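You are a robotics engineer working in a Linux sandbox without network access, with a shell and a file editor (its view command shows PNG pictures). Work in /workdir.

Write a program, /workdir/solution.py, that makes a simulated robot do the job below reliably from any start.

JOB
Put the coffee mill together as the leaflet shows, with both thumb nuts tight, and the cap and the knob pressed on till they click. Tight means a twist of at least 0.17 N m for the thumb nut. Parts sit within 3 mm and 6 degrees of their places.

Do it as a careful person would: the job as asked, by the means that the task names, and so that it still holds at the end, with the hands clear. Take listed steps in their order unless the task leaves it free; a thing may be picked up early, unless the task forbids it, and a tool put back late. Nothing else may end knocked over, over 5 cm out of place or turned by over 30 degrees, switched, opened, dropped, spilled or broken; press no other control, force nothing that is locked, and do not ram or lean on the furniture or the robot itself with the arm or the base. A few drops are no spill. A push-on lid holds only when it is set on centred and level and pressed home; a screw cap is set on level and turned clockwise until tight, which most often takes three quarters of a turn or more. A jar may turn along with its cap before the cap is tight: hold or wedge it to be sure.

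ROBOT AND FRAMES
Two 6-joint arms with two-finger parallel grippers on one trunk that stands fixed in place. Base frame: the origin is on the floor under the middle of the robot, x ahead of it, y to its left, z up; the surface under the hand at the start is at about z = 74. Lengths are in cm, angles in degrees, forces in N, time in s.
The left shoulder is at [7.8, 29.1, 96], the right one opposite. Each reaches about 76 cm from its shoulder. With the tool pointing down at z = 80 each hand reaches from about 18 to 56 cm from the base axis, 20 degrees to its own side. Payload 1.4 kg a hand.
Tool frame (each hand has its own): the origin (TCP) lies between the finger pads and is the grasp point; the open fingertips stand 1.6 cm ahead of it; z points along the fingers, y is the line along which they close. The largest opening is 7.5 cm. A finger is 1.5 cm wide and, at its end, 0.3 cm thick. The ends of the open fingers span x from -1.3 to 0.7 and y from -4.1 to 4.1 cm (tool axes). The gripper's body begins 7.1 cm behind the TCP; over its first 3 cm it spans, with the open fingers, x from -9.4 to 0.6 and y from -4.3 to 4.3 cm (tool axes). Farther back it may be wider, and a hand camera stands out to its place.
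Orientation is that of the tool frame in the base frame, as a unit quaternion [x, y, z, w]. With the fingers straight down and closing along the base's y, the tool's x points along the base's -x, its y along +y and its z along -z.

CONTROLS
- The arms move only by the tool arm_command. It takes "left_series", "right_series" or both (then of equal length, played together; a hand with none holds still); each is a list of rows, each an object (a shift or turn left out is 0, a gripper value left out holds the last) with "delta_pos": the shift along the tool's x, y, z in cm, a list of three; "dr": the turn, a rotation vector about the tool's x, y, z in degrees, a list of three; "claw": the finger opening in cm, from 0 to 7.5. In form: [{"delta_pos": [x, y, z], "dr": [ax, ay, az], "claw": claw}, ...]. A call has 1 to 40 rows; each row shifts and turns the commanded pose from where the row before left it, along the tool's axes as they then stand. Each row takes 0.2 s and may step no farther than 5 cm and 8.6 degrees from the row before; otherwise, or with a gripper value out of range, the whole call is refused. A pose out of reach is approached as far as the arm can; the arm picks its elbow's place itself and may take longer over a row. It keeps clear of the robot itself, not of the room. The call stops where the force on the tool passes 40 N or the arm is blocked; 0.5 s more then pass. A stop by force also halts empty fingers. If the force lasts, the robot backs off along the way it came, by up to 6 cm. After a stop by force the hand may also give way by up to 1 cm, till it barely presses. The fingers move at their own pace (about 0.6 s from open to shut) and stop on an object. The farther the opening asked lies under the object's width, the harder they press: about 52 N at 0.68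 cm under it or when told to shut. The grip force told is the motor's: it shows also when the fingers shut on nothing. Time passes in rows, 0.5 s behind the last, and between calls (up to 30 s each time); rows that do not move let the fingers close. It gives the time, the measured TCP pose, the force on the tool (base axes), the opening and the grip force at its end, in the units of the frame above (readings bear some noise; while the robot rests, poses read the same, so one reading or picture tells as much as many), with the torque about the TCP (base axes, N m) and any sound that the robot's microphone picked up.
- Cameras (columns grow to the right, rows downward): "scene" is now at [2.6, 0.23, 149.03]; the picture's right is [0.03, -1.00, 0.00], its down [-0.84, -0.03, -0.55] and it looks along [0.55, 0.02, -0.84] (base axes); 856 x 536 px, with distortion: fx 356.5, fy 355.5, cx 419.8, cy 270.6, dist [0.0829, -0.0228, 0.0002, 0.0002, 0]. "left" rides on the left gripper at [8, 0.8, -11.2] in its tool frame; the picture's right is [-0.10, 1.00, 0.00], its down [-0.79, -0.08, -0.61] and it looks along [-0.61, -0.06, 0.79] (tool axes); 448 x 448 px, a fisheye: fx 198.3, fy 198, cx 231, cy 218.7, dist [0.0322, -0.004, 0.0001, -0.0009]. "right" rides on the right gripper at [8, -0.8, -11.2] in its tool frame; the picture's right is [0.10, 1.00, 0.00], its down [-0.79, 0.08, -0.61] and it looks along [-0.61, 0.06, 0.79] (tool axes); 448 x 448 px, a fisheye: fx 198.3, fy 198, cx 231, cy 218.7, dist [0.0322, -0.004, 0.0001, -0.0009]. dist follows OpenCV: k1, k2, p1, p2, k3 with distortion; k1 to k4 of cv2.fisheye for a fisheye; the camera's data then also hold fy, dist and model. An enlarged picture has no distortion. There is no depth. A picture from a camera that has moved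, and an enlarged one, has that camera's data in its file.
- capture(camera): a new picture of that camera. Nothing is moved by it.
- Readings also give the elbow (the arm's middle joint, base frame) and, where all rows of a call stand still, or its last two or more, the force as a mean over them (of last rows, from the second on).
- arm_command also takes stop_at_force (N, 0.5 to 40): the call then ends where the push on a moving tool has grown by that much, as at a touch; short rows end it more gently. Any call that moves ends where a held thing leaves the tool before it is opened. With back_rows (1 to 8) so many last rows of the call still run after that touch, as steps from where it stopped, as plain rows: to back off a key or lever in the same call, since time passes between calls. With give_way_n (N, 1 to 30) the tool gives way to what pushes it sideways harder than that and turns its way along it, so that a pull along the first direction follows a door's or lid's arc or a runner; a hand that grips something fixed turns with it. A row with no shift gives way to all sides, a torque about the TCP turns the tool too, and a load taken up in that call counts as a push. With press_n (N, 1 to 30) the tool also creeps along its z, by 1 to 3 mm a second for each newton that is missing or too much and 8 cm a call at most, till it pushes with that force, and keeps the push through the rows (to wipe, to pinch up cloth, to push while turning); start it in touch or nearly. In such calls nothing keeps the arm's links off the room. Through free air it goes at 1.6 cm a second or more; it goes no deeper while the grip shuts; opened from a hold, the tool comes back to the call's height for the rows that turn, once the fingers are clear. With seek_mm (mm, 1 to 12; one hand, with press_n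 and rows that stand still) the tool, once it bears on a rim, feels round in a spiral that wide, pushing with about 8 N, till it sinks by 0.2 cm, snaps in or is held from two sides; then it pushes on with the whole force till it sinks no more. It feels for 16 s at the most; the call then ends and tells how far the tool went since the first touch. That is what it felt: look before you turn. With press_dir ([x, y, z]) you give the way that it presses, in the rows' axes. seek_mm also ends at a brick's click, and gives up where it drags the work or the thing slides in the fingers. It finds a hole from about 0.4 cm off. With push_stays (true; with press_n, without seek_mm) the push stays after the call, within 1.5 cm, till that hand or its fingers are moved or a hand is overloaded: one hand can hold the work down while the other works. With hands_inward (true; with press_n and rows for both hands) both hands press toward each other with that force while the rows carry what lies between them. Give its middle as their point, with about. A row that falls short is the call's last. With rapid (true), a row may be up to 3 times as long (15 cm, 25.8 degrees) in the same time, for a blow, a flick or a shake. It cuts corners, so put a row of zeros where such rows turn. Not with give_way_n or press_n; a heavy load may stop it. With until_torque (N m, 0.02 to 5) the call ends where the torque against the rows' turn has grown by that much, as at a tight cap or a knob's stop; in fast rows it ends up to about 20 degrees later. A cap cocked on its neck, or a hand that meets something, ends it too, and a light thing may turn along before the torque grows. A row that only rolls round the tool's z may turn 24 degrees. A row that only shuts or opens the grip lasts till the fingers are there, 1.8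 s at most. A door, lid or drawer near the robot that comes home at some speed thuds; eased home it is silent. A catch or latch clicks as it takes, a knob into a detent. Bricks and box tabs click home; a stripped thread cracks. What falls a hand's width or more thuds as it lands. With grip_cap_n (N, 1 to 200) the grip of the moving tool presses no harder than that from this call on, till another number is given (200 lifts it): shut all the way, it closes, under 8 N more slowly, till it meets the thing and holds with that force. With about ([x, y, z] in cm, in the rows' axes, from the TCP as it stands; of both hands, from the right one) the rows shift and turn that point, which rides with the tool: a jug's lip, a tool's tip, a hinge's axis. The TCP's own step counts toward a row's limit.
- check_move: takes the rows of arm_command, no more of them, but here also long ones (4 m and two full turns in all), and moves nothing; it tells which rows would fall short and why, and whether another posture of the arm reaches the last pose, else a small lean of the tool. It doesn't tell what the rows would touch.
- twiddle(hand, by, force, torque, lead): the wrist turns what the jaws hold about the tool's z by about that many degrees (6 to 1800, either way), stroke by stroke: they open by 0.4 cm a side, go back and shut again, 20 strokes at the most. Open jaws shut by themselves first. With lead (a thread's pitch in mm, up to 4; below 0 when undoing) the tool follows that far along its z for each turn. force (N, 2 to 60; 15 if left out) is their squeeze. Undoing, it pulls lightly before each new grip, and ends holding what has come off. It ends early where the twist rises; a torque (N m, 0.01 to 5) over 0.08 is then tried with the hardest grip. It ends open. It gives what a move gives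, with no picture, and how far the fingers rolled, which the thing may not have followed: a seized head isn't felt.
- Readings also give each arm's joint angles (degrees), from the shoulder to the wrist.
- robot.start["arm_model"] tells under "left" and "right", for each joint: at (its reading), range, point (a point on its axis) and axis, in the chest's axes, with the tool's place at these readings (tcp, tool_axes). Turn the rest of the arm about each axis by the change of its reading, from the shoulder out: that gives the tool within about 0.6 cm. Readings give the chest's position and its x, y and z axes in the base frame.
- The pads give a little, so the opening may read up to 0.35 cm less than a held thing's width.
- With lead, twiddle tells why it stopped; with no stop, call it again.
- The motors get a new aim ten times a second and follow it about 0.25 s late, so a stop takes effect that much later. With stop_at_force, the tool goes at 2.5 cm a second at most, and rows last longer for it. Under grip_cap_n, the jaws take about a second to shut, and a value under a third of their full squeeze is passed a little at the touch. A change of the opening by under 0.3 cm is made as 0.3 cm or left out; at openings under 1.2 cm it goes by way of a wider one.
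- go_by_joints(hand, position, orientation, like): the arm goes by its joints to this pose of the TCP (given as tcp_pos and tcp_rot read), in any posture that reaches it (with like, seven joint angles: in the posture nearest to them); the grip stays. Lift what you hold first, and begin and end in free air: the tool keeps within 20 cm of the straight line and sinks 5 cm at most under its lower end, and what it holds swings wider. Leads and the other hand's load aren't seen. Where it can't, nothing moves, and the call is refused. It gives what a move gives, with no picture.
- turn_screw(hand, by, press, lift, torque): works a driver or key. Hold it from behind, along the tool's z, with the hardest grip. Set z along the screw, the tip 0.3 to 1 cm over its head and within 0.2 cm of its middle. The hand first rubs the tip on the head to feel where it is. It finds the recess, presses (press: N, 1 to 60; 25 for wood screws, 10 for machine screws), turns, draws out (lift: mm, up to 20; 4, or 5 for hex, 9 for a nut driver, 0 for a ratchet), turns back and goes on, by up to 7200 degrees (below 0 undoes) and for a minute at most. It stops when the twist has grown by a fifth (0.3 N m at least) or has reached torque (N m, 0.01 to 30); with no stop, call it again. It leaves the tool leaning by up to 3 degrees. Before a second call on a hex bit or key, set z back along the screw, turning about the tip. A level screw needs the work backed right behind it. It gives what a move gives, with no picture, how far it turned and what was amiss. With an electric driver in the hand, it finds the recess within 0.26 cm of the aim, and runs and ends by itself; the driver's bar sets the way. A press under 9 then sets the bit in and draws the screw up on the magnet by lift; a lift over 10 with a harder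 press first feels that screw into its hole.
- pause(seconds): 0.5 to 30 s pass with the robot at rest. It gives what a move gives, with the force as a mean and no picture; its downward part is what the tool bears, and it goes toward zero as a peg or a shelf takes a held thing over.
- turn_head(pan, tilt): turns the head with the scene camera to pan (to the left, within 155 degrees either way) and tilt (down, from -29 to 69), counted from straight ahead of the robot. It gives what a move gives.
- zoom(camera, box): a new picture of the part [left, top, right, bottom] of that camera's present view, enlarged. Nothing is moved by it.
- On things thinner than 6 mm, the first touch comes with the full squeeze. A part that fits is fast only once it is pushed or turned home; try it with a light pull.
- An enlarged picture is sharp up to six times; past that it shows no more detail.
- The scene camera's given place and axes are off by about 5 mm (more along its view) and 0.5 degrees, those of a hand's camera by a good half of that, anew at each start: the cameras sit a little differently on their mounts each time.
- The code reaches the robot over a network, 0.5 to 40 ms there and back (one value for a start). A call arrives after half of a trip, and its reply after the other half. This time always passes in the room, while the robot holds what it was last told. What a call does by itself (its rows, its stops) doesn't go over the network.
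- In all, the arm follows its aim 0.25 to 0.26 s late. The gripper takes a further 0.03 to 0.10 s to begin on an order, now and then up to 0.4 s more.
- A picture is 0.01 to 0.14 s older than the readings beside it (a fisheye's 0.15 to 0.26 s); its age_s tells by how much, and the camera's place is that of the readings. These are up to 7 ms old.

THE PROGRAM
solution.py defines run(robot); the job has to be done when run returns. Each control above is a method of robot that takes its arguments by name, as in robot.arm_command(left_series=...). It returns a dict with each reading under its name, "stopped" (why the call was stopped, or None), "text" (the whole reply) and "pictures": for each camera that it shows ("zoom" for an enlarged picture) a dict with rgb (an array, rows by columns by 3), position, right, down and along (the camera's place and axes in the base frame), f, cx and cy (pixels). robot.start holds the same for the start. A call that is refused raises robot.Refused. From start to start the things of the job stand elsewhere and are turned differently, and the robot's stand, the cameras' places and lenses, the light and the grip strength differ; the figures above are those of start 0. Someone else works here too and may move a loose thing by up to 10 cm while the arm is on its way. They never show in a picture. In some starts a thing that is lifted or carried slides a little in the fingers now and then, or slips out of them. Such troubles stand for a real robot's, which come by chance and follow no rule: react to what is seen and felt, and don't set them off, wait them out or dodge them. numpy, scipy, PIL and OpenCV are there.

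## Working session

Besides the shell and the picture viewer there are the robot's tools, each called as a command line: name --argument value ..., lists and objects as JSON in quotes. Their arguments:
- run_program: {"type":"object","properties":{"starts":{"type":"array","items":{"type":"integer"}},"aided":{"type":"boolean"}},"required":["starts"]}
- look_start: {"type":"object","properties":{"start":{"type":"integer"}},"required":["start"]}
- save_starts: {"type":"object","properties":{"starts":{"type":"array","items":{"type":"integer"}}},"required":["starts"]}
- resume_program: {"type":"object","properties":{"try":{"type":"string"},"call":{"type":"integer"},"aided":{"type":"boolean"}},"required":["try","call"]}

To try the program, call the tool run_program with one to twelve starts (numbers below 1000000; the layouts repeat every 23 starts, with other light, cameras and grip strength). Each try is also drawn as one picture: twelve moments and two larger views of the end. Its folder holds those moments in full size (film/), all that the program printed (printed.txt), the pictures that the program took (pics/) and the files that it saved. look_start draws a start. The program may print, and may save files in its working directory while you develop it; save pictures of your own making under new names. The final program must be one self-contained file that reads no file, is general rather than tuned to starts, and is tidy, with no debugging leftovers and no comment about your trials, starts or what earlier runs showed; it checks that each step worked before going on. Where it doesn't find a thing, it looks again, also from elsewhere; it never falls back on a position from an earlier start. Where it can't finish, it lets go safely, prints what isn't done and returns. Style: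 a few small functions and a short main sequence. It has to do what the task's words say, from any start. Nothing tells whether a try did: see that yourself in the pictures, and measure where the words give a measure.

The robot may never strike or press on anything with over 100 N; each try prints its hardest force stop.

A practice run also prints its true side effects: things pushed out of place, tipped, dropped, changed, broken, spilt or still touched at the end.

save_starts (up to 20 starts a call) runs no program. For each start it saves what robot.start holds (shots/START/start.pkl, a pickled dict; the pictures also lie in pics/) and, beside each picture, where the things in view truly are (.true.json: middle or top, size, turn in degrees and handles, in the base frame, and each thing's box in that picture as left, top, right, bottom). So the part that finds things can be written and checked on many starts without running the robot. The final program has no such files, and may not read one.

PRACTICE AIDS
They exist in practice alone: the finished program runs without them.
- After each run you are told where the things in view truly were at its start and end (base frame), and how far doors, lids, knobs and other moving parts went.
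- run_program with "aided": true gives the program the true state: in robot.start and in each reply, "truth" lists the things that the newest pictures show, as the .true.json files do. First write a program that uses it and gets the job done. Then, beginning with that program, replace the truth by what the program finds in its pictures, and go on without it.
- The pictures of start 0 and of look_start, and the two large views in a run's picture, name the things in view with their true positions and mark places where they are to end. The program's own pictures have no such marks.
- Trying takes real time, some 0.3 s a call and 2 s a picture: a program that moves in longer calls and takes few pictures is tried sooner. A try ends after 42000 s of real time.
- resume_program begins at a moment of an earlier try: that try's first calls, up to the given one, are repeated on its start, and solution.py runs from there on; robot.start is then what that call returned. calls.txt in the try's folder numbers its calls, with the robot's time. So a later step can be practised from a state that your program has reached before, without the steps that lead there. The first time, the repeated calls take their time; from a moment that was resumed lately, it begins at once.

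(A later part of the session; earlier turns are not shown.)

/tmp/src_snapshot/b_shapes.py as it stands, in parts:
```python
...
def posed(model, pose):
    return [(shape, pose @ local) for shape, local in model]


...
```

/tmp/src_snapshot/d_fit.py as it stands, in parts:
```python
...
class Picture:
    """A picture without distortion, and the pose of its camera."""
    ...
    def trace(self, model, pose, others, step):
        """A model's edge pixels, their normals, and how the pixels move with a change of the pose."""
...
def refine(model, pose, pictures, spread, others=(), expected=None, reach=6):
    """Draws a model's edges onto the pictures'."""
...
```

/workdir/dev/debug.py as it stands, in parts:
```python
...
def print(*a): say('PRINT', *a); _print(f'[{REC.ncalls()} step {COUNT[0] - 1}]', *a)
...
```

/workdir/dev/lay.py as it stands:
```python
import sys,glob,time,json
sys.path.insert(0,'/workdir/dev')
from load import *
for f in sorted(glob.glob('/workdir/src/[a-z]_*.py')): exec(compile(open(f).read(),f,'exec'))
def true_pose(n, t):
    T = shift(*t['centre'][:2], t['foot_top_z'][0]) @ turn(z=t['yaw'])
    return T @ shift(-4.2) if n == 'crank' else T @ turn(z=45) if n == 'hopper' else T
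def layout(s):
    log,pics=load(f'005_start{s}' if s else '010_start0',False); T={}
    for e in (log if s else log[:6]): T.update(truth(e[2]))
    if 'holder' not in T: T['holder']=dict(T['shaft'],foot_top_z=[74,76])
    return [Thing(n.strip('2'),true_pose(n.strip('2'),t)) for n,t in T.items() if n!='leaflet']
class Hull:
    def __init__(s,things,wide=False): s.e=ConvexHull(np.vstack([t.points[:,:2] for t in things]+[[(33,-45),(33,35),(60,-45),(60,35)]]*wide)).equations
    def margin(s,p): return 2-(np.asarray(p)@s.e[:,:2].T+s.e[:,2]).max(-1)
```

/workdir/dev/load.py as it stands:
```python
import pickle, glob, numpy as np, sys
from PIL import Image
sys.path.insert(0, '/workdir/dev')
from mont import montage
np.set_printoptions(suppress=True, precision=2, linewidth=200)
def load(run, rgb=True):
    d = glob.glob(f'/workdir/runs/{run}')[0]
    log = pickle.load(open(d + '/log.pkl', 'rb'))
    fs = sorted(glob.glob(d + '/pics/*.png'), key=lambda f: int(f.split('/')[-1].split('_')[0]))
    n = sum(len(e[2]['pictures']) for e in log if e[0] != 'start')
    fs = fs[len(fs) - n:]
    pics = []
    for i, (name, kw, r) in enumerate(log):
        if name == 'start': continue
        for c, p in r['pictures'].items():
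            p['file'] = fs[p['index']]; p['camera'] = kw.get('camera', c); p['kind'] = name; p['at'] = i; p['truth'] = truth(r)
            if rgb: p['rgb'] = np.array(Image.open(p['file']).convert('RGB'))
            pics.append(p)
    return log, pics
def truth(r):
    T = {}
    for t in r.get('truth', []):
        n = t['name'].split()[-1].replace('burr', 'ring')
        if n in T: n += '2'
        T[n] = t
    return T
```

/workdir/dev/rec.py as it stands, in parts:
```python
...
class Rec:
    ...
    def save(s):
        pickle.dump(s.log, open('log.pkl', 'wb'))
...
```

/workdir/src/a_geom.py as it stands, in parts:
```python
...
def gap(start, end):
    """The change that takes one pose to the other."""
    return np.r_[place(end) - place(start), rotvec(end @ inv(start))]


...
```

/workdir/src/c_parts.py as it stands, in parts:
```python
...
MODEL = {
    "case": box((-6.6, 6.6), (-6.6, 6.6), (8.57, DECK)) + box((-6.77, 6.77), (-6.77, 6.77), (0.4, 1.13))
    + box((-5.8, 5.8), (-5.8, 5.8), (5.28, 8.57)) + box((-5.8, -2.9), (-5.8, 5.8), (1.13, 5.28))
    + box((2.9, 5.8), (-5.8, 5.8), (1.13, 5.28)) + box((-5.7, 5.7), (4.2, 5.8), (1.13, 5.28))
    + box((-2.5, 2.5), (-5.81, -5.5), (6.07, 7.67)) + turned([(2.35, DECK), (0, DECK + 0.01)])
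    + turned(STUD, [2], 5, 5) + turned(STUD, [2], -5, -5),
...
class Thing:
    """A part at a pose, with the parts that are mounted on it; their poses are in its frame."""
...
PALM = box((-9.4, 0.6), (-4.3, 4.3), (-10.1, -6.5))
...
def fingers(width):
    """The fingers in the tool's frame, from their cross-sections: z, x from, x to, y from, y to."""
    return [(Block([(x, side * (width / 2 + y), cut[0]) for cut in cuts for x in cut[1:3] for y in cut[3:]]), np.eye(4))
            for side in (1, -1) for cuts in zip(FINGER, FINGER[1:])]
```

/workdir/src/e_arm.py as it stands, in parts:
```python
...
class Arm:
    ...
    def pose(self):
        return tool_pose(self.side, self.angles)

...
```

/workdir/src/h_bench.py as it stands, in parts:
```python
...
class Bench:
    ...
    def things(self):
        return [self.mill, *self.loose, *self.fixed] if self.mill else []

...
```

```bash
cd /workdir && cat src/b_shapes.py | sed -n 1,138p
```

```text
# ---------------------------------------------------------------- shapes; a model is a list of (shape, pose)


def spaced(start, end, step):
    count = int(norm(end - start) / step + 0.613)
    return start + np.outer((np.arange(count) + 0.5) / max(count, 1), end - start)


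class Turned:
    """A solid of revolution about z. Its (radius, z) corners run from the bottom inside, out, up and back in."""

    def __init__(self, corners, soft=()):
        self.start = np.array(corners, float) + np.outer(np.arange(len(corners)), [0, 1e-4])
        self.end = np.roll(self.start, -1, axis=0)
        self.normal = (self.end - self.start) @ [[0, -1], [1, 0]]
        self.sharp = ~np.isin(np.arange(len(corners)), soft)
        angles = np.linspace(0, 2 * np.pi, 12, endpoint=False)
        self.corners = np.array([(r * np.cos(a), r * np.sin(a), z) for r, z in corners for a in angles])
        self.pieces = [self.corners[12 * k:12 * k + 24] for k in np.flatnonzero(self.normal[:, 0] > 0.02)]

    def edges(self, eye, step):
        """Rows of point and direction along the creases and the outline that face the eye."""
        found, away, side = [], norm(eye[:2]), np.arctan2(eye[1], eye[0])
        for k, (r, z) in enumerate(self.start):
            angles = np.linspace(0, 2 * np.pi, int(2 * np.pi * r / step), endpoint=False)
            cos, sin, one = np.cos(angles + side), np.sin(angles + side), np.ones(len(angles))
            before, after = self.normal[[k - 1, k]] @ [away * np.cos(angles) - r, (eye[2] - z) * one] > 0
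            found.append(np.c_[r * cos, r * sin, z * one, -sin, cos, 0 * one][(before != after) | after & self.sharp[k]])
            graze = (r - (eye[2] - z) * self.normal[k, 1] / self.normal[k, 0]) / away
            if abs(graze) < 1 and self.normal[k, 0] > 0.01:
                for angle in side + np.arccos(graze), side - np.arccos(graze):
                    lift = np.array([[np.cos(angle), np.sin(angle), 0], [0, 0, 1]])
                    points = spaced(self.start[k] @ lift, self.end[k] @ lift, step)
                    found.append(np.c_[points, 0 * points + (self.end[k] - self.start[k]) @ lift])
        return np.vstack(found)

    def surface(self, step):
        profile = np.vstack([self.start, *(spaced(a, b, step) for a, b in zip(self.start, self.end))])
        return np.array([(r * np.cos(a), r * np.sin(a), z) for r, z in profile
                         for a in np.arange(0, 2 * np.pi, step / (r + 0.2))])

    def hides(self, points, rays):
        """Whether each ray, from its point on, passes through the surface."""
        (r0, z0), (r1, z1) = self.start.T[:, :, None], self.end.T[:, :, None]
        slope = (r1 - r0) / (z1 - z0)
        radius, growth = r0 + slope * (points[:, 2] - z0), slope * rays[:, 2]
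        a = (rays[:, :2]**2).sum(1) - growth**2
        b = (rays[:, :2] * points[:, :2]).sum(1) - radius * growth
        square = b**2 - a * ((points[:, :2]**2).sum(1) - radius**2)
        way = (-b + np.multiply.outer([-1, 1], np.sqrt(np.abs(square)))) / a
        z = points[:, 2] + way * rays[:, 2]
        return ((square > 0) & (way > 0) & ((z - z0) * (z - z1) <= 0)).any((0, 1))


class Block:
    """A convex solid, given by its corners."""

    def __init__(self, corners):
        self.corners = np.array(corners, float)
        hull, self.pieces = ConvexHull(self.corners), [self.corners]
        self.planes, self.faces = hull.equations, self.corners[hull.simplices]
        self.creases = [(i, j, self.corners[np.delete(hull.simplices[i], k)])
                        for (i, k), j in np.ndenumerate(hull.neighbors)
                        if i < j and self.planes[i, :3] @ self.planes[j, :3] < 0.99]

    def edges(self, eye, step):
        found, facing = [np.zeros((0, 6))], self.planes @ np.r_[eye, 1] > 0
        for i, j, (start, end) in self.creases:
            if facing[i] or facing[j]:
                points = spaced(start, end, step)
                found.append(np.hstack([points, 0 * points + end - start]))
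        return np.vstack(found)

    def surface(self, step):
        count = int(norm(np.ptp(self.corners, axis=0)) / step) + 1
        shares = np.array([(i, j, count - i - j) for i in range(count + 1) for j in range(count + 1 - i)]) / count
        return (shares @ self.faces).reshape(-1, 3)

    def hides(self, points, rays):
        closing = rays @ self.planes[:, :3].T + 1e-12
        way = -(points @ self.planes[:, :3].T + self.planes[:, 3]) / closing
        return np.where(closing < 0, way, 0).max(1).clip(0) < np.where(closing > 0, way, np.inf).min(1)


def turned(corners, soft=(), x=0.0, y=0.0):
    return [(Turned(corners, soft), shift(x, y))]


def tube(inner, outer, bottom, top, x=0.0, y=0.0):
    return turned([(inner, bottom), (outer, bottom), (outer, top), (inner, top)], x=x, y=y)


def box(xs, ys, zs):
    return [(Block(list(itertools.product(xs, ys, zs))), np.eye(4))]


def posed(model, pose):
    return [(shape, pose @ local) for shape, local in model]


def in_sight(points, eye, shapes):
    """The numbers of the points that no shape hides from the eye."""
    numbers = np.arange(len(points))
    for shape, pose in shapes:
        rays = (eye - points[numbers]) / norm(eye - points[numbers], axis=1)[:, None]
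        numbers = numbers[~shape.hides(carry(inv(pose), points[numbers] + 0.05 * rays), rays @ pose[:3, :3])]
    return numbers


def outline(model, eye, step, others=()):
    """Points and directions along those edges of a model that neither it nor the others hide."""
    rows = [(shape.edges(carry(inv(pose), eye), step), pose) for shape, pose in model]
    points = np.vstack([carry(pose, row[:, :3]) for row, pose in rows])
    directions = np.vstack([row[:, 3:] @ pose[:3, :3].T for row, pose in rows])
    seen = in_sight(points, eye, [*model, *others])
    return points[seen], directions[seen] / norm(directions[seen], axis=1)[:, None]


def corners(model):
    return np.vstack([carry(pose, shape.corners) for shape, pose in model])


def surface(model, step=0.6):
    """Points all over a model, about a step apart."""
    points = np.vstack([carry(pose, shape.surface(step)) for shape, pose in model])
    return points[np.unique(np.round(points / (0.7 * step)), axis=0, return_index=True)[1]]


def clearance(blocks, pose, points):
    """How far the nearest point stays from a model of blocks at a pose; 3 cm at the most."""
    points, least = carry(inv(pose), points), 3.0
    for block, local in blocks:
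        own = carry(inv(local), points)
        own = own[((own > block.corners.min(0) - least) & (own < block.corners.max(0) + least)).all(1)]
        least = (own @ block.planes[:, :3].T + block.planes[:, 3]).max(1).min(initial=least)
    return least
```

```bash
cd /workdir && cat > dev/resee.py <<'E'
"""looks(glob, want): the logged looks of the hands, for refitting offline"""
import sys; sys.path.insert(0,'/workdir/dev')
from lay import *
def unplain(t): return Thing(t[0], t[1], [unplain(p) for p in t[2]])
def looks(pattern, want):
    for d in sorted(glob.glob(f'/workdir/runs/{pattern}/log.pkl')):
        run=d.split('/')[-2]; log,pics=load(run,False); n=0
        for i,(name,kw,r) in enumerate(log):
            if name not in('note','start'): n+=1
            if name=='note' and kw['what']=='see' and want(kw,run,n):
                p=dict([p for p in pics if p['at']<i][-1]); p['rgb']=np.array(Image.open(p['file']).convert('RGB'))
                thing=unplain(kw['thing']); things=[unplain(t) for t in kw['things']]
                hand=posed(fingers(kw['width'])+PALM,kw['tool'])
                if kw['load'] and kw['who']!='see_load': hand+=posed(unplain(kw['load']).shapes,kw['tool'])
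                if kw['who']=='check_seated':
                    m=things[0]; others=Thing('case',m.pose,[q for q in m.parts if not(q.kind==thing.kind and norm(gap(m.pose@q.pose,thing.pose)[:3])<1)]).shapes
                else: others=[s for t in things if not(t.kind==thing.kind and norm(gap(t.pose,thing.pose)[:3])<1) and norm(gap(t.pose,kw['tool'])[:2])<22 for s in t.shapes]
                yield dict(kw,run=run,call=n,data=p,thing=thing,others=others+hand)
def overlay(pic,model,pose,others):
    im=(255*(pic.rgb/255.)**0.7).astype(np.uint8).copy()
    for u in pic.trace(model,pose,others,6)[0]: cv2.circle(im,tuple(np.round(u*16).astype(int)),9,(0,255,0),-1,cv2.LINE_AA,4)
    return im[::-1,::-1]
def sheet(ims,cols,size,out='/workdir/tmp/m.png'):
    ims=[cv2.resize(np.ascontiguousarray(i),(size,size),interpolation=cv2.INTER_AREA) for i in ims]; ims+=[0*ims[0]]*(-len(ims)%cols)
    Image.fromarray(np.vstack([np.hstack(ims[k:k+cols]) for k in range(0,len(ims),cols)])).save(out)
E
cat > tmp/t1.py <<'E'
import sys; sys.path.insert(0,'/workdir/dev')
from resee import *
L=list(looks('03[0-6]*',lambda k,r,n:k['thing'][0]=='nut'))
pickle.dump([(l['run'],l['call']) for l in L],open('/workdir/tmp/nutlooks.pkl','wb'))
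L.sort(key=lambda l:l['share'])
print([(l['run'][4:],l['call'],l['who'][:5],round(l['share'],2),round(l['data']['f'])) for l in L[:16]])
sheet([overlay(Picture(l['data'],l['cam']),MODEL['nut'],l['fit'],l['others']) for l in L[:16]],4,330)
E
python tmp/t1.py
```

```text
[('start11', 271, 'watch', 0.18, 655), ('start5', 43, 'watch', 0.23, 665), ('start35', 273, 'watch', 0.37, 1186), ('start35', 288, 'watch', 0.39, 1184), ('start35', 302, 'watch', 0.41, 1186), ('start11', 506, 'see_l', 0.45, 1188), ('start28', 431, 'check', 0.48, 1188), ('start28', 176, 'check', 0.51, 1188), ('start35', 155, 'see_l', 0.53, 1168), ('start29', 211, 'check', 0.54, 1186), ('start28', 162, 'see_l', 0.55, 1130), ('start8', 493, 'see_l', 0.55, 1186), ('start27', 306, 'see_l', 0.56, 1186), ('start27', 317, 'check', 0.57, 1188), ('start28', 277, 'check', 0.57, 1186), ('start28', 283, 'watch', 0.59, 1188)]
```

View /workdir/tmp/m.png

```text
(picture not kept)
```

```bash
cd /workdir && cat > tmp/t2.py <<'E'
import sys; sys.path.insert(0,'/workdir/dev')
from resee import *
L=list(looks('03[0-6]*',lambda k,r,n:k['thing'][0]=='nut'))
L.sort(key=lambda l:l['share']); L=L[:40]
def scaled(d,s):
    n=int(448*s); s=n/448
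    return dict(d,rgb=cv2.resize(d['rgb'],(n,n),interpolation=cv2.INTER_AREA),f=d['f']*s,cx=(d['cx']+.5)*s-.5,cy=(d['cy']+.5)*s-.5)
for s in 1,.67,.5:
    out=[];dif=[]
    for l in L:
        pic=Picture(scaled(l['data'],min(1,s*1188/l['data']['f'])),l['cam'])
        f=refine(MODEL['nut'],l['fit'],[pic],l['spread']+[1,1,1,3,3,3],l['others'],reach=3); out.append(f.share); dif.append(norm(gap(f.pose,l['fit'])[:3]))
    print(s,np.array(out[:16]),np.median(out),np.median(dif))
E
python tmp/t2.py; grep -n "fingers did not get down" -B14 runs/036_start25/log.txt | cut -c1-150; sed -n '/STEP 1 /,/STEP 2/p' runs/036_start29/log.txt | cut -c1-200
```

```text
1 [0.17 0.2  0.38 0.41 0.41 0.44 0.49 0.51 0.53 0.53 0.53 0.54 0.57 0.57 0.57 0.59] 0.6053447105209457 0.0030410487218238587
0.67 [0.17 0.2  0.59 0.62 0.63 0.58 0.66 0.67 0.61 0.74 0.63 0.77 0.73 0.73 0.72 0.8 ] 0.747354107125312 0.06928845020651023
0.5 [0.15 0.2  0.8  0.82 0.78 0.62 0.75 0.71 0.64 0.78 0.68 0.85 0.76 0.83 0.76 0.92] 0.8034643685660398 0.09112426375441214
370-[462 1072s]     ease settle [ 0.01 -0.03  0.14  0.09 -0.10  0.02]
371-[463 1074s]     ease settle [-0.01  0.00  0.01 -0.05  0.22 -0.01]
372-[464 1078s]     ease slide_home [-0.07  0.02  0.01 -0.12 -0.03 -0.04]
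373-[465 1081s]     ease slide_home [ 0.04 -0.01  0.01 -0.05 -0.17 -0.00]
374-[466 1084s]     ease slide_home [-0.04  0.01  0.21  0.01 -0.07 -0.11]
375-[469 1088s]   check_seated l lid 0.91 [-0.01 -0.04 -0.12 -0.35 -0.22  0.00] 
376-[469 1088s]   TRUE case [-0.46  0.61 -0.07  0.24] shaft[0.1, 0.1, 5.4]y88t0 ring[0.1, 0.1, 7.9]y-97t0 hopper[-0.0, 0.1, 9.7]y45t0 lid[0.1, 0.1, 13
377-[469 1088s] STEP 10 the spacer
378-[470 1097s] pick right spacer [ 67.48 -23.66  74.00] lean 35 w 1.8 q [ 7.00 65.00 61.00 16.00  2.00  5.00]
379-[473 1106s]   watch r spacer 0.83 [ 4.07 -4.30  0.07 -0.07  0.10  0.00] [0.3, 0.2, -0.4, 4.5, 1.7, 0.9, 1.7, -0.3, -0.3, -0.0, -0.1, -0.0]
380-[474 1113s]     ease settle [-0.06  0.02  0.13  0.08 -0.03 -0.03]
381-[475 1113s]   watch r spacer 0.87 [ 1.15 -0.08  0.14 -0.52 -0.11  0.05] [0.3, 0.3, -0.4, 4.5, 1.7, 0.9, 1.7, -0.3, -0.3, 0.0, -0.1, -0.0]
382-[476 1116s]     ease reach_for [-0.68 -0.03  0.02 -0.20 -0.31 -0.01]
383-[477 1119s]     ease reach_down [-0.63 -0.02  0.08 -0.24 -0.05  0.10]
384:[478 1121s] PRINT Trouble: the fingers did not get down to the spacer
[35 74s] STEP 1 setting the case within reach
[35 74s] site [40.00 -8.00 74.00] 10
[35 74s] pick right nut [46.39 -9.22 74.00] lean 20 w 2.35 q [29.00 46.00 92.00 25.00 10.00 28.00]
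[38 95s]   watch r nut 0.91 [-0.15  0.04  0.14 -0.08  1.33 -0.05] [0.2, 0.1, -0.2, 0.2, -1.0, -0.9, -0.2, -0.5, -0.1, -0.0, -0.2, -0.0]
[39 100s]     ease settle [ 0.06 -0.07 -0.16 -0.29  0.12 -0.06]
[40 100s]   watch r nut 0.71 [-0.12 -0.07  0.17  0.03  1.23 -0.07] [0.2, 0.1, -0.3, 0.2, -1.0, -0.9, -0.2, -0.5, -0.2, -0.0, -0.2, -0.0]
[41 102s]     ease reach_down [-0.03 -0.06 -0.01 -0.06  0.25 -0.03]
[42 104s]     grip (0,) 2.22
[44 105s]   see_load r nut 0.72 [-0.07 -0.07  0.05  0.28  0.89 -0.00] 
[44 105s] put down [ 56.00 -30.00  74.00] 30
[47 117s]   see_load r nut 0.67 [ 0.06  0.04 -0.05  0.06 -0.20  0.00] 
[48 120s]     ease settle [-0.08 -0.10 -0.23 -0.03  0.23  0.08]
[49 122s]     ease settle [-0.06  0.04 -0.00  0.01  0.15 -0.06]
[50 125s]     ease put_down [-0.02  0.03  0.20  0.06  0.05 -0.17]
[54 133s]   watch r case 0.78 [ 0.02  0.40  0.08  0.50 -0.11 -0.02] [0.2, 0.1, -0.4, 0.3, -1.0, -0.9, -0.2, -0.5, -0.3, -0.0, -0.2, -0.0]
[55 137s]     ease settle [ 0.01 -0.12 -0.14 -0.11  0.17 -0.01]
[56 137s]   watch r case 0.81 [ 0.06 -0.06  0.02  0.25 -0.01  0.08] [0.1, 0.1, -0.3, 0.4, -1.0, -1.0, -0.2, -0.5, -0.2, -0.0, -0.2, -0.0]
[57 141s]     ease reach_down [-0.06  0.02 -0.10 -0.07  0.06  0.04]
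[58 147s]     grip (4.5,) 2.69
[64 157s]   watch r case 0.33 [10.55  2.60 -0.17  0.52 -0.33  6.28] [0.2, 0.2, -0.3, 0.4, -1.0, -1.1, -0.2, -0.5, -0.2, -0.0, -0.2, -0.0]
[64 157s] PRINT Trouble: the case is not where it should be
[74 166s] SURVEY case(55.3,-3.7,15) shaft(50.7,-19.2) lid(40.2,12.6) drawer(37.9,28.9,125) hopper(58.3,19.4,90) nut(39.2,5.5) crank(55.6,-38.3,-109) nut(55.7,-29.5) cap(48.3,-30.0) knob(69.0,-32.9) ri
[74 166s] site [40.00 -8.00 74.00] 10
[76 206s]   watch r case 0.78 [-0.06  0.20  0.01  0.30  0.19  0.24] [0.2, 0.2, -0.3, 0.4, -1.0, -1.1, -0.2, -0.5, -0.2, -0.0, -0.2, -0.0]
[77 210s]     ease settle [-0.11 -0.06  0.01  0.03  0.03 -0.04]
[78 210s]   watch r case 0.80 [ 0.03 -0.00  0.02  0.11  0.09  0.04] [0.1, 0.2, -0.3, 0.4, -1.0, -1.1, -0.2, -0.5, -0.2, -0.0, -0.2, -0.0]
[79 214s]     ease reach_down [ 0.00 -0.06  0.05  0.04  0.02 -0.14]
[80 220s]     grip (4.5,) 2.69
[85 230s]   watch r case 0.79 [-0.26 -0.18 -0.04  0.08  0.22 -0.22] [0.2, 0.2, -0.3, 0.3, -0.9, -1.1, -0.2, -0.5, -0.2, -0.0, -0.2, -0.0]
[85 230s] STEP 2 the shaft
```

```bash
cd /workdir && python - <<'E'
import pickle, numpy as np
log=pickle.load(open('runs/036_start29/log.pkl','rb'))
n=0
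for name,kw,r in log:
    if name not in('note','start'): n+=1
    if n in (56,64,78,85) and 'truth' in r:
        for t in r['truth']:
            if 'case' in t['name']: print(n,t)
    if name=='arm_command' and (57<=n<=64 or 79<=n<=85): print(n, len(kw['right_series']), r['right_tcp_pos'], r['right_contact_force'], r['right_grip_width'], r['right_grip_force'])
E
grep -n "def slide_way" -A62 src/f_plan.py
```

```text
56 {'name': 'coffee mill case', 'centre': [58.2, -2.3, 79.7], 'size': [13.6, 13.6, 11.5], 'yaw': 17.0, 'tilt': 0, 'foot_top_z': [74.0, 85.5]}
57 16 [57.63, -2.08, 83.84] [0.1, -0.8, 0.2] 0.47 0.1
58 2 [57.86, -2.03, 84.12] [1.2, 0.8, 1.1] 2.69 0.0
59 24 [41.3, -7.2, 86.4] [0.1, -1.5, -0.6] 4.45 0.1
60 6 [41.32, -7.2, 86.24] [0.2, -0.1, 0.2] 4.45 0.1
61 2 [41.34, -7.24, 86.23] [-0.9, -0.3, 0.5] 4.45 0.1
62 7 [41.24, -7.24, 89.51] [1.5, 0.6, -0.6] 0.51 0.0
64 {'name': 'coffee mill case', 'centre': [55.5, -3.8, 79.7], 'size': [13.6, 13.6, 11.5], 'yaw': 15.0, 'tilt': 0, 'foot_top_z': [74.0, 85.5]}
78 {'name': 'coffee mill case', 'centre': [55.5, -3.8, 79.7], 'size': [13.6, 13.6, 11.5], 'yaw': 15.0, 'tilt': 0, 'foot_top_z': [74.0, 85.5]}
79 16 [55.06, -3.67, 84.02] [-1.2, -1.0, -0.2] 0.51 0.0
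80 2 [55.12, -3.63, 84.17] [-1.2, -1.5, -0.1] 2.69 0.1
81 20 [40.34, -8.34, 84.3] [1.5, -0.9, -5.4] 2.69 0.1
82 6 [40.33, -8.33, 84.31] [2.3, -0.4, -6.0] 2.69 0.0
83 2 [40.26, -8.4, 84.19] [1.7, -1.0, 0.6] 2.69 0.0
84 10 [40.28, -8.37, 89.6] [-1.6, -0.2, -0.8] 0.43 0.0
85 {'name': 'coffee mill case', 'centre': [40.7, -8.8, 79.7], 'size': [13.6, 13.6, 11.5], 'yaw': 9.0, 'tilt': 0, 'foot_top_z': [74.0, 85.5]}
381:def slide_way(start, site):
382-    slid = nudged(start, gap(start, site) * [1, 1, 0, 0, 0, 0])
383-    return np.array([start, *line(start, slid, 1), *line(slid, site, 2)])
384-
385-
386-def plan_slide(case, site, points):
387-    """The arm and the grip that slide and turn the case farthest towards the site, and the poses that it passes."""
388-    way, choices = slide_way(case.pose, site), []
389-    for side in SHOULDER:
390-        for grip, spare in zip(GRIPS["case"], np.minimum.accumulate(comforts(side, way[:, None], "case")).T):
391-            if spare[1] > 2:
392-                count = np.sum(spare >= min(spare[1], ENOUGH))
393-                choices.append((3 * count + min(spare[count - 1], 20) - grip.dislike, side, grip, way[:count]))
394-    for _, side, grip, poses in sorted(choices, key=lambda choice: -choice[0]):
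395-        if free(side, poses[::2] @ grip.pose, grip.width, around(points[points[:, 2] > TABLE + 5], 1)):
396-            return side, grip, poses
397-    raise Trouble("no arm can move the case")
398-
399-
```

```bash
cd /workdir; sed -n 1,50p src/f_plan.py; sed -n 85,380p src/f_plan.py
```

```text
# ---------------------------------------------------------------- how each part is gripped, and where it goes

ROUND = range(0, 360, 15)
LEANS = (-20, -10, 0, 10, 20, 28, 35, 41, 46, 50, 56)
FLAT = (64, 72, 80, 88)  # leans for a part that has fallen on its side


@dataclass
class Grip:
    pose: np.ndarray  # of the tool, in the part's frame
    width: float
    dislike: float
    lying_only: bool = False  # it serves to turn a fallen part round on the table


def grip_pose(point, heading, lean):
    """The tool with the lowest edge of its fingertips level with a point, and their faces about it."""
    slant = np.sin(np.radians(lean))
    return shift(*point) @ turn(z=heading) @ hand_pose([0.8 * slant - 0.15, 0, 0.6 * abs(slant)], 0, lean)


def grips(point, width, headings=ROUND, dislike=0, leans=LEANS):
    return [Grip(grip_pose(point, heading, lean), width, dislike + abs(lean - 20) / 3) for heading in headings for lean in leans]


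GRIPS = {
    "case": grips((0, 0, DECK - 1.5), 3.2),
    "shaft": grips((0, 0, 9.2), 0.89, leans=LEANS + FLAT),
    "ring": grips((0, 0, 1.8), 4.03, leans=LEANS + FLAT),
    "hopper": grips((0, 0, 3.2), 1.9, (-30, -15, 0, 15, 30, 150, 165, 180, 195, 210))
    + [grip for end in (0, 180) for angle in (-40, -20, 20, 40)
       for grip in grips(carry(turn(z=end + angle), (3.44, 0, 3.4)), 0.31, [end + angle - 90 * np.sign(angle)], 25)],
    "nut": grips((0, 0, 0.45), 2.35, leans=LEANS + FLAT),
    "lid": grips((0, 0, 0.95), 2.4),
    "spacer": grips((0, 0, 0.12), 1.8, leans=LEANS + FLAT),
    "crank": grips((0, 0, 0.15), 1.78, (0, 180)) + grips((8.21, 0, 1.1), 0.58, dislike=25),
    "cap": grips((0, 0, 0.2), 1.57, leans=LEANS + FLAT),
    "knob": grips((0, 0, 1.7), 2.9, leans=LEANS + FLAT),
    "drawer": grips((0, -4.1, 1.1), 6.29, [90], -3, LEANS[-5:]) + grips((0, 0, 1.6), 5.49, (90, 270), 10)
    + grips((0, 5.9, 2), 0.33, (0, 180), 25, LEANS[:-4]),
}


def lying_grips(kind, along, height, length=None):
    """Grips across a fallen part, at a place along it and with the fingertips at a height; and grips on its two ends."""
    widths = {0: GRIPS[kind][0].width, 180: GRIPS[kind][0].width, 90: length, 270: length}
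    return [Grip(inv(LYING[kind]) @ grip_pose((along, 0, height), heading, lean), width, 20 + abs(lean - 10) / 3, True)
            for heading, width in widths.items() if width for lean in (-30, *LEANS)]


# ---------------------------------------------------------------- choosing poses that suit the arms

BODY = np.c_[corners(GRIPPER), np.ones(len(GRIPPER) * 8)].T
FLANKS = np.vstack([np.linspace((x0, side * y0, z0, 1), (x1, side * y1, z1, 1), 6) for side in (1, -1)
                    for x0, y0, z0, x1, y1, z1 in [(-0.6, 3, 1.6, -9, 5.5, -8), (0.7, 3, 1.6, 0.7, 5.5, -8), (2, 3, -10, 9, 2, -10)]]).T
STAND_FRONT, STAND_TOP, ARM_FOOT = 16.7, 85.9, 6
ACROSS = 78  # the swing at which an arm would meet the other one
ENOUGH = 6


def berth(side, poses):
    """How far (cm) a hand stays from the table, the robot's stand and its own arm's foot."""
    body, flanks = poses[..., :3, :] @ BODY, poses[..., :3:2, :] @ FLANKS
    x, y, z = np.moveaxis(body, -2, 0)
    foot = np.maximum(np.hypot(x - SHOULDER[side][0], y - SHOULDER[side][1]), z - SHOULDER[side][2]) - ARM_FOOT
    stand = [np.maximum(part[..., 0, :] - STAND_FRONT, part[..., -1, :] - STAND_TOP) for part in (body, flanks)]
    return np.min([gaps.min(-1) for gaps in (z - TABLE, foot, *stand)], 0)


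def comfort(side, poses):
    """What an arm has to spare at tool poses: degrees at its joints, or fifths of a cm of its berth."""
    q = joints(side, poses)
    spare = np.minimum((q - LOWEST) * [1, 1, 0.5, 1, 1, 1], HIGHEST - q).min(-1)
    spare = np.array(np.minimum(spare, ACROSS + np.sign(SHOULDER[side][1]) * q[..., 0]))
    spare[spare > 0] = np.minimum(spare[spare > 0], 5 * berth(side, poses[spare > 0]))
    return spare


def comforts(side, ways, kind):
    """The least comfort along each of a part's ways (rows) in each of its grips (columns)."""
    parts = np.array(ways)[:, :, None]
    tools = parts @ np.array([grip.pose for grip in GRIPS[kind]])
    barred = np.where(parts[..., 2, 2] > 0.7, [grip.lying_only for grip in GRIPS[kind]], np.abs(tools[..., 2, 1]) > 0.15)
    return (comfort(side, tools) - 999 * barred).min(1)


def room(side, q, hand, points):
    """How far an arm, with these blocks for its hand, stays from the points."""
    frames = joint_frames(side, q)
    return min(clearance(blocks, frames[k], points) for blocks, k in ((GRIPPER + hand, 6), (WRIST_SHAPE, 3), (FOREARM_SHAPE, 2)))


def free(side, poses, width, points):
    """Whether an arm keeps clear of the points at these tool poses; its fingertips may come close from above."""
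    tips, roots = fingers(width)[::2], fingers(width)[1::2]
    return all(room(side, joints(side, pose), roots, points) > 0.5 and clearance(tips, shift(z=0.7) @ pose, points) > 0.3
               for pose in poses)


def best_way(ways, width, points, least=ENOUGH):
    """The arm and the number of the most comfortable way (a row of tool poses) that is free; or None."""
    choices = [(spare, side, k) for side in SHOULDER for k, spare in enumerate(comfort(side, ways).min(1)) if spare > least]
    return next(((side, k) for _, side, k in sorted(choices, reverse=True) if free(side, ways[k], width, points)), None)


def opening(grip):
    return min(grip.width + 1.5, 7.5)


def hover(thing, grip):
    """How far the tool has to rise from a grip for its fingertips to be above the thing."""
    return thing.points[:, 2].max() - carry(thing.pose @ grip.pose, [(0.6, 0, 1.6), (-0.6, 0, 1.6)])[:, 2].min() + 0.5


def plan_carry(thing, ways, points, least=ENOUGH):
    """The arm, the grip and the number of the way that suit best to pick a thing up and put it in; or None."""
    choices, blocked = [], set()
    for side in SHOULDER:
        picks, puts = comforts(side, [[thing.pose]], thing.kind), comforts(side, ways, thing.kind)
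        values = np.minimum(picks, puts).clip(0, 25) + (picks + puts) / 20 - [grip.dislike for grip in GRIPS[thing.kind]]
        choices += [(values[k, n], side, n, k) for k, n in np.argwhere(np.minimum(picks, puts) > least)]
    for _, side, n, k in sorted(choices, reverse=True):
        grip = GRIPS[thing.kind][n]
        lifts = [shift(z=z) for z in (0, hover(thing, grip) + 2.5, *[9, 15] * (least >= ENOUGH))] @ thing.pose @ grip.pose
        if (side, n) in blocked or comfort(side, lifts[:2]).min() < least or not free(side, lifts, opening(grip) + 0.6, points):
            blocked.add((side, n))
        elif free(side, np.array(ways[k]) @ grip.pose, grip.width + 0.8, points):
            return side, grip, k


def pickable(thing, others):
    return plan_carry(thing, [[thing.pose]], points_of(others, thing), 1) is not None


def free_spots(thing, others, table):
    """Poses in which a thing could rest on the table among the others, and the room (cm) around each."""
    rest = LYING[thing.kind] if lying(thing) else np.eye(4)
    spots = np.array([standing(x, y, angle) @ rest for x in range(26, 62, 3) for y in range(-57, 58, 3)
                      if table.margin([x, y]) > 2 for angle in ROUND[::2]])
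    outlines = (spots[:, :2, :3] @ corners(thing.model)[::3].T + spots[:, :2, 3:]).swapaxes(1, 2)
    gaps = KDTree(points_of(others)[:, :2]).query(outlines, distance_upper_bound=6)[0]
    gaps = np.minimum(gaps, table.margin(outlines)).min(1).clip(0, 6)
    return spots[gaps > 2], gaps[gaps > 2]


def plan_stopover(thing, ways, others, mill, barred, table):
    """A spot in no other part's way, from which a part gets onto a mill in one more move or else two; and the plan for it."""
    def ease_of(spots, ends):
        both = np.array([np.minimum(comforts(side, spots[:, None], thing.kind), comforts(side, ends, thing.kind).max(0))
                         for side in SHOULDER])
        return np.where(both > 0, both.clip(0, 20) - [grip.dislike for grip in GRIPS[thing.kind]], -999).max((0, 2))

    spots, gaps = free_spots(thing, [*others, mill, *barred], table)
    values = 3 * gaps - 0.2 * norm(spots[:, :3, 3] - place(thing.pose), axis=1) + ease_of(spots, [[thing.pose]])
    later = [mill] + [other for other in others if other.kind != "case"]
    waiting = [other for other in later if other.kind in SEATS and pickable(other, later)]
    for _ in range(2):
        totals = values + ease_of(spots, ways)
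        order = np.argsort(-totals)[:min(700, np.sum(totals > -500))]
        for spot in spots[order[::len(order) // 100 + 1]]:
            moved = Thing(thing.kind, spot)
            if plan_carry(moved, ways, points_of(later)) and all(pickable(other, [moved, *later]) for other in waiting):
                plan = plan_carry(thing, [[spot]], points_of(others)) or plan_carry(thing, [[spot]], points_of(others), 1)
                if plan:
                    return spot, plan
        onward = free_spots(thing, [mill], table)[0]
        ways = onward[np.argsort(-ease_of(onward, ways))[:200:5], None]
    raise Trouble(f"no arm can bring the {thing.kind} to its place")


# ---------------------------------------------------------------- ways through free air


def raised(side, q, hand, level):
    """A posture like this one, with the hand's blocks above a level if the arm reaches that high."""
    pose = tool_pose(side, q)
    rise = level - carry(pose, corners(GRIPPER + hand))[:, 2].min()
    return q if rise <= 0 else joints(side, shift(z=rise) @ pose).clip(LOWEST + 4, HIGHEST - 4)


def through(side, postures, pace):
    """A smooth row of postures, so many cm apart, that passes close by the given ones."""
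    tips = np.array([place(tool_pose(side, q)) for q in postures])
    ways = np.r_[0, np.cumsum(np.maximum(np.abs(np.diff(postures, axis=0)).max(1) / 2, norm(np.diff(tips, axis=0), axis=1)))]
    stops = np.linspace(0, ways[-1], int(ways[-1] / pace) + 2)
    path = np.pad(np.transpose([np.interp(stops, ways, angles) for angles in np.transpose(postures)]), ((1, 3), (0, 0)), "edge")
    return ndimage.convolve1d(path, [0.3, 0.4, 0.3], 0)


def cheapest_path(end, sizes, toll):
    """The cells of a grid, from its origin to an end, with the least sum of toll times way (A*); or None."""
    queue, done = [(0, 0, [(0, 0, 0)])], set()
    while queue:
        _, cost, path = heapq.heappop(queue)
        if path[-1] == end:
            return path
        if path[-1] not in done:
            done.add(path[-1])
            for step in itertools.product((0, 1), (-1, 0, 1), (-1, 0, 1)):
                cell = tuple(map(sum, zip(path[-1], step)))
                if cell not in done and cell[0] <= end[0] and toll(*cell) < np.inf:
                    total = cost + toll(*cell) * norm(sizes * step)
                    heapq.heappush(queue, (total + 3 * norm(sizes * cell - sizes * end), total, [*path, cell]))


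def route(side, start, goal, hand, points, loaded):
    """Postures from one to another that keep clear by rising or drawing in. A load goes upright, low and slowly."""
    def posture(k, inward, rise):
        q, up = np.linspace(start, goal, count + 1)[k], np.linspace(first[2], last[2] - [0, 0, 0, 2 * rises], count + 1)[k]
        pose = tool_pose(side, q)
        righting = loaded * np.degrees(np.cross(pose[:3, :3] @ up[:3], [0, 0, 1]))
        way = carry(turn(z=q[0]), (-3.5 * inward, 0, up[3] + 2 * rise - pose[2, 3]))
        return joints(side, nudged(pose, np.r_[way, righting]))

    @functools.cache
    def toll(k, inward, rise):
        if not (-2 <= inward <= 6 and TABLE < first[2, 3] + 2 * rise < max(first[2, 3], last[2, 3], TABLE + 32) + 4):
            return np.inf
        wanted = posture(k, inward, rise)
        q = wanted.clip(LOWEST + 2, HIGHEST - 2)
        height, free_room = spare(q)
        dislike = height / 3 + norm(q - wanted) if loaded else max(9 - height, 0) / 2
        return 1 + 4 * (3 - free_room)**2 + dislike if free_room > least else np.inf

    def spare(q):
        pose = tool_pose(side, q)
        height = carry(pose, outermost)[:, 2].min() - TABLE
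        return height, min(room(side, q, hand, points), berth(side, pose), height)

    first, last, outermost = tool_pose(side, start), tool_pose(side, goal), corners(hand)
    count, rises = len(through(side, np.linspace(start, goal, 8), 3.5)) - 5, round((last[2, 3] - first[2, 3]) / 2)
    least = min(spare(start)[1], spare(goal)[1], 1) - 0.2
    path = cheapest_path((count, 0, rises), np.array([3.5, 3.5, 2]), toll)
    if not path:
        raise Trouble(f"the {side} arm finds no free way")
    between = [posture(*cell).clip(LOWEST + 2, HIGHEST - 2) for cell in path[1:-1]]
    return through(side, [start, *between, goal], 1.5 if loaded else 3.2)


def viewpoint(side, target, aside, lean, reach):
    """A tool pose high over the table, within a reach of the shoulder, from which the hand's camera sees a point."""
    away, heading = norm(target[:2] - SHOULDER[side][:2]), outward(side, target)
    swing = np.clip(heading - aside * 0.15, -100, 100)
    poses = np.array([hand_pose(carry(standing(*SHOULDER[side][:2], swing), (out, 0, target[2] - TABLE + 9)), heading + aside, lean)
                      for out in np.arange(max(min(reach, away - 6), 30), 15, -2)])
    return poses[np.argmax(comfort(side, poses) > ENOUGH + 4)]


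# ---------------------------------------------------------------- choosing where to build the mill


def seated(kind):
    """A part as it is to sit on the case."""
    if kind == "case":
        return Thing(kind, np.eye(4))
    return Thing(kind, seated(SEATS[kind].base).pose @ SEATS[kind].places[0])


def mill_before(kind, site):
    """The mill as it will stand at a site when a part's turn has come."""
    return Thing("case", site, [seated(earlier) for earlier in list(SEATS)[:list(SEATS).index(kind)]])


def open_places(mill, kind):
    """The places for a kind of part that are still empty."""
    taken = [place(part.pose) for part in mill.parts if part.kind == kind]
    return sorted(SEATS[kind].places, key=lambda spot: sum(norm(place(spot) - at) for at in taken))[len(taken):]


def ways_in(kind, base, places):
    """For each of the places on a base, and each turn: a part's pose when it is home, and before it slides there."""
    seat = SEATS[kind]
    return np.array([[base @ seat.before(distance) @ spot @ turn(z=angle) for distance in (0, seat.way + 1.5)]
                     for spot in places for angle in seat.turns])


def clear_of(poses, width, *kinds):
    """Which of these tool poses, in the case's frame, keep the hand clear of some of the mill's parts."""
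    hand, points = fingers(width) + GRIPPER, np.vstack([seated(kind).points for kind in kinds])
    points = points[points[:, 2] > DECK + 1]
    return np.reshape([clearance(hand, pose, points) > 0.6 for pose in poses.reshape(-1, 4, 4)], poses.shape[:-2])


STROKES = np.array([[grip_pose((0, 0, 0.4), -heading, lean) for heading in range(0, 360, 10)] for lean in (20, 10, 30, 0, 40)])
STROKE_FREE = clear_of(shift(5, 5, 10) @ STROKES, 3.3, "shaft", "hopper")
PINCHES = np.array([[hand_pose((PIN, 0, 2), heading, 90) @ turn(z=roll) @ shift(0.4, 0, 1.3 - back) for back in (0, 4.5)]
                    for roll in (90, -90) for heading in range(40, 321, 10)])
PINCHES = PINCHES[clear_of(seated("crank").pose @ PINCHES, 7, "case", "hopper", "lid", "shaft", "cap").all(1)]
PUSHES = np.array([[hand_pose((0, SHUT - 6.06 - out, 3.2), heading, lean) @ shift(0.55) for out in (0, 4.5)]
                   for heading in (90, 75, 105, 60, 120) for lean in (42, 38)])
DRAWER_LANE = box((-3.5, 3.5), (-21, -6), (0, 6))


def stroke_lengths(side, nuts):
    """For a nut, or many, whose -x -y side is the shaft's: the degrees that a stroke can turn from each of its starts."""
    usable = (comfort(side, nuts[..., None, None, :, :] @ shift(z=2) @ STROKES) > ENOUGH) & STROKE_FREE
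    return 10 * (np.cumprod([np.roll(usable, -k, -1) for k in range(19)], 0, np.int8).sum(0) - 1)


def workable(site, points, least):
    """Whether every step can be done on a mill that stands there, among these points that stay."""
    def held(kind):
        ways = ways_in(kind, site @ seated(SEATS[kind].base).pose, SEATS[kind].places)[:2]
        usual = np.array([grip.pose for grip in GRIPS[kind] if grip.dislike < 8])
        return (ways[:, None] @ usual[:, None]).reshape(-1, 2, 4, 4), GRIPS[kind][0].width + 1

    return clearance(DRAWER_LANE, site, points) > 1 and all(
        best_way(*work, points, least)
        for work in [(site @ PUSHES, 1), (site @ seated("crank").pose @ PINCHES, 7), *map(held, ("drawer", "crank", "hopper", "knob"))])


def swept(case, spot, thing):
    """How far a thing stays from the case while that slides to a spot and turns there."""
    points = thing.points[::7]
    points = points[points[:, 2] < TABLE + DECK + 2]
    stops = np.linspace(0, 1, 10)[:, None, None] * carry(inv(case.pose), [*spot, TABLE])
    sliding = np.abs(carry(inv(case.pose), points) - stops[1:])[..., :2].max(-1).min() - 6.8
    return min(sliding, norm(points[:, :2] - spot, axis=1).min() - 9.6)


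def choose_site(case, loose, fixed, table):
    """The workable pose of the case that costs the least time for sliding it, clearing its way and turning the nuts."""
    stuck = [thing for thing in loose if thing.kind == "shaft" or not pickable(thing, [case, *loose, *fixed])]
    sites, costs = [standing(*place(case.pose)[:2], yaw(case.pose))], [0]
    for spot in itertools.product(range(32, 58, 2), range(-44, 24, 2)):
        if table.margin(spot) > 8.5 and all(swept(case, spot, thing) > 1.5 for thing in fixed + stuck):
            extra = sum(swept(case, spot, thing) < 1.5 or norm(SHOULDER[nearer(place(thing.pose))][:2] - spot) > 56 for thing in loose)
            for angle in range(0, 360, 10):
                if max(comfort(side, standing(*spot, angle) @ PUSHES).min(1).max() for side in SHOULDER) > ENOUGH:
                    sites.append(standing(*spot, angle))
                    costs.append(40 + 40 * extra + norm(gap(case.pose, sites[-1]) * [4, 4, 0, 0, 0, 0.6], 1))
    for half in 0, 180:
        nuts = np.array(sites) @ turn(z=half) @ SEATS["nut"].places[0]
        costs += 15000 / (np.max([stroke_lengths(side, nuts).max((1, 2)) for side in SHOULDER], 0) - 30).clip(1)
    shaft = next(thing for thing in loose if thing.kind == "shaft")
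    for least, k in itertools.product((ENOUGH + 6, ENOUGH + 2), np.argsort(costs)):
        if costs[k] < 3000 and workable(sites[k], points_of(fixed), least):
            if plan_carry(shaft, ways_in("shaft", sites[k], SEATS["shaft"].places), Thing("case", sites[k]).points):
                return sites[k]
    raise Trouble("there is no place on the table where the arms can build the mill")


def nearer(point):
    return "left" if point[1] > 0 else "right"
```

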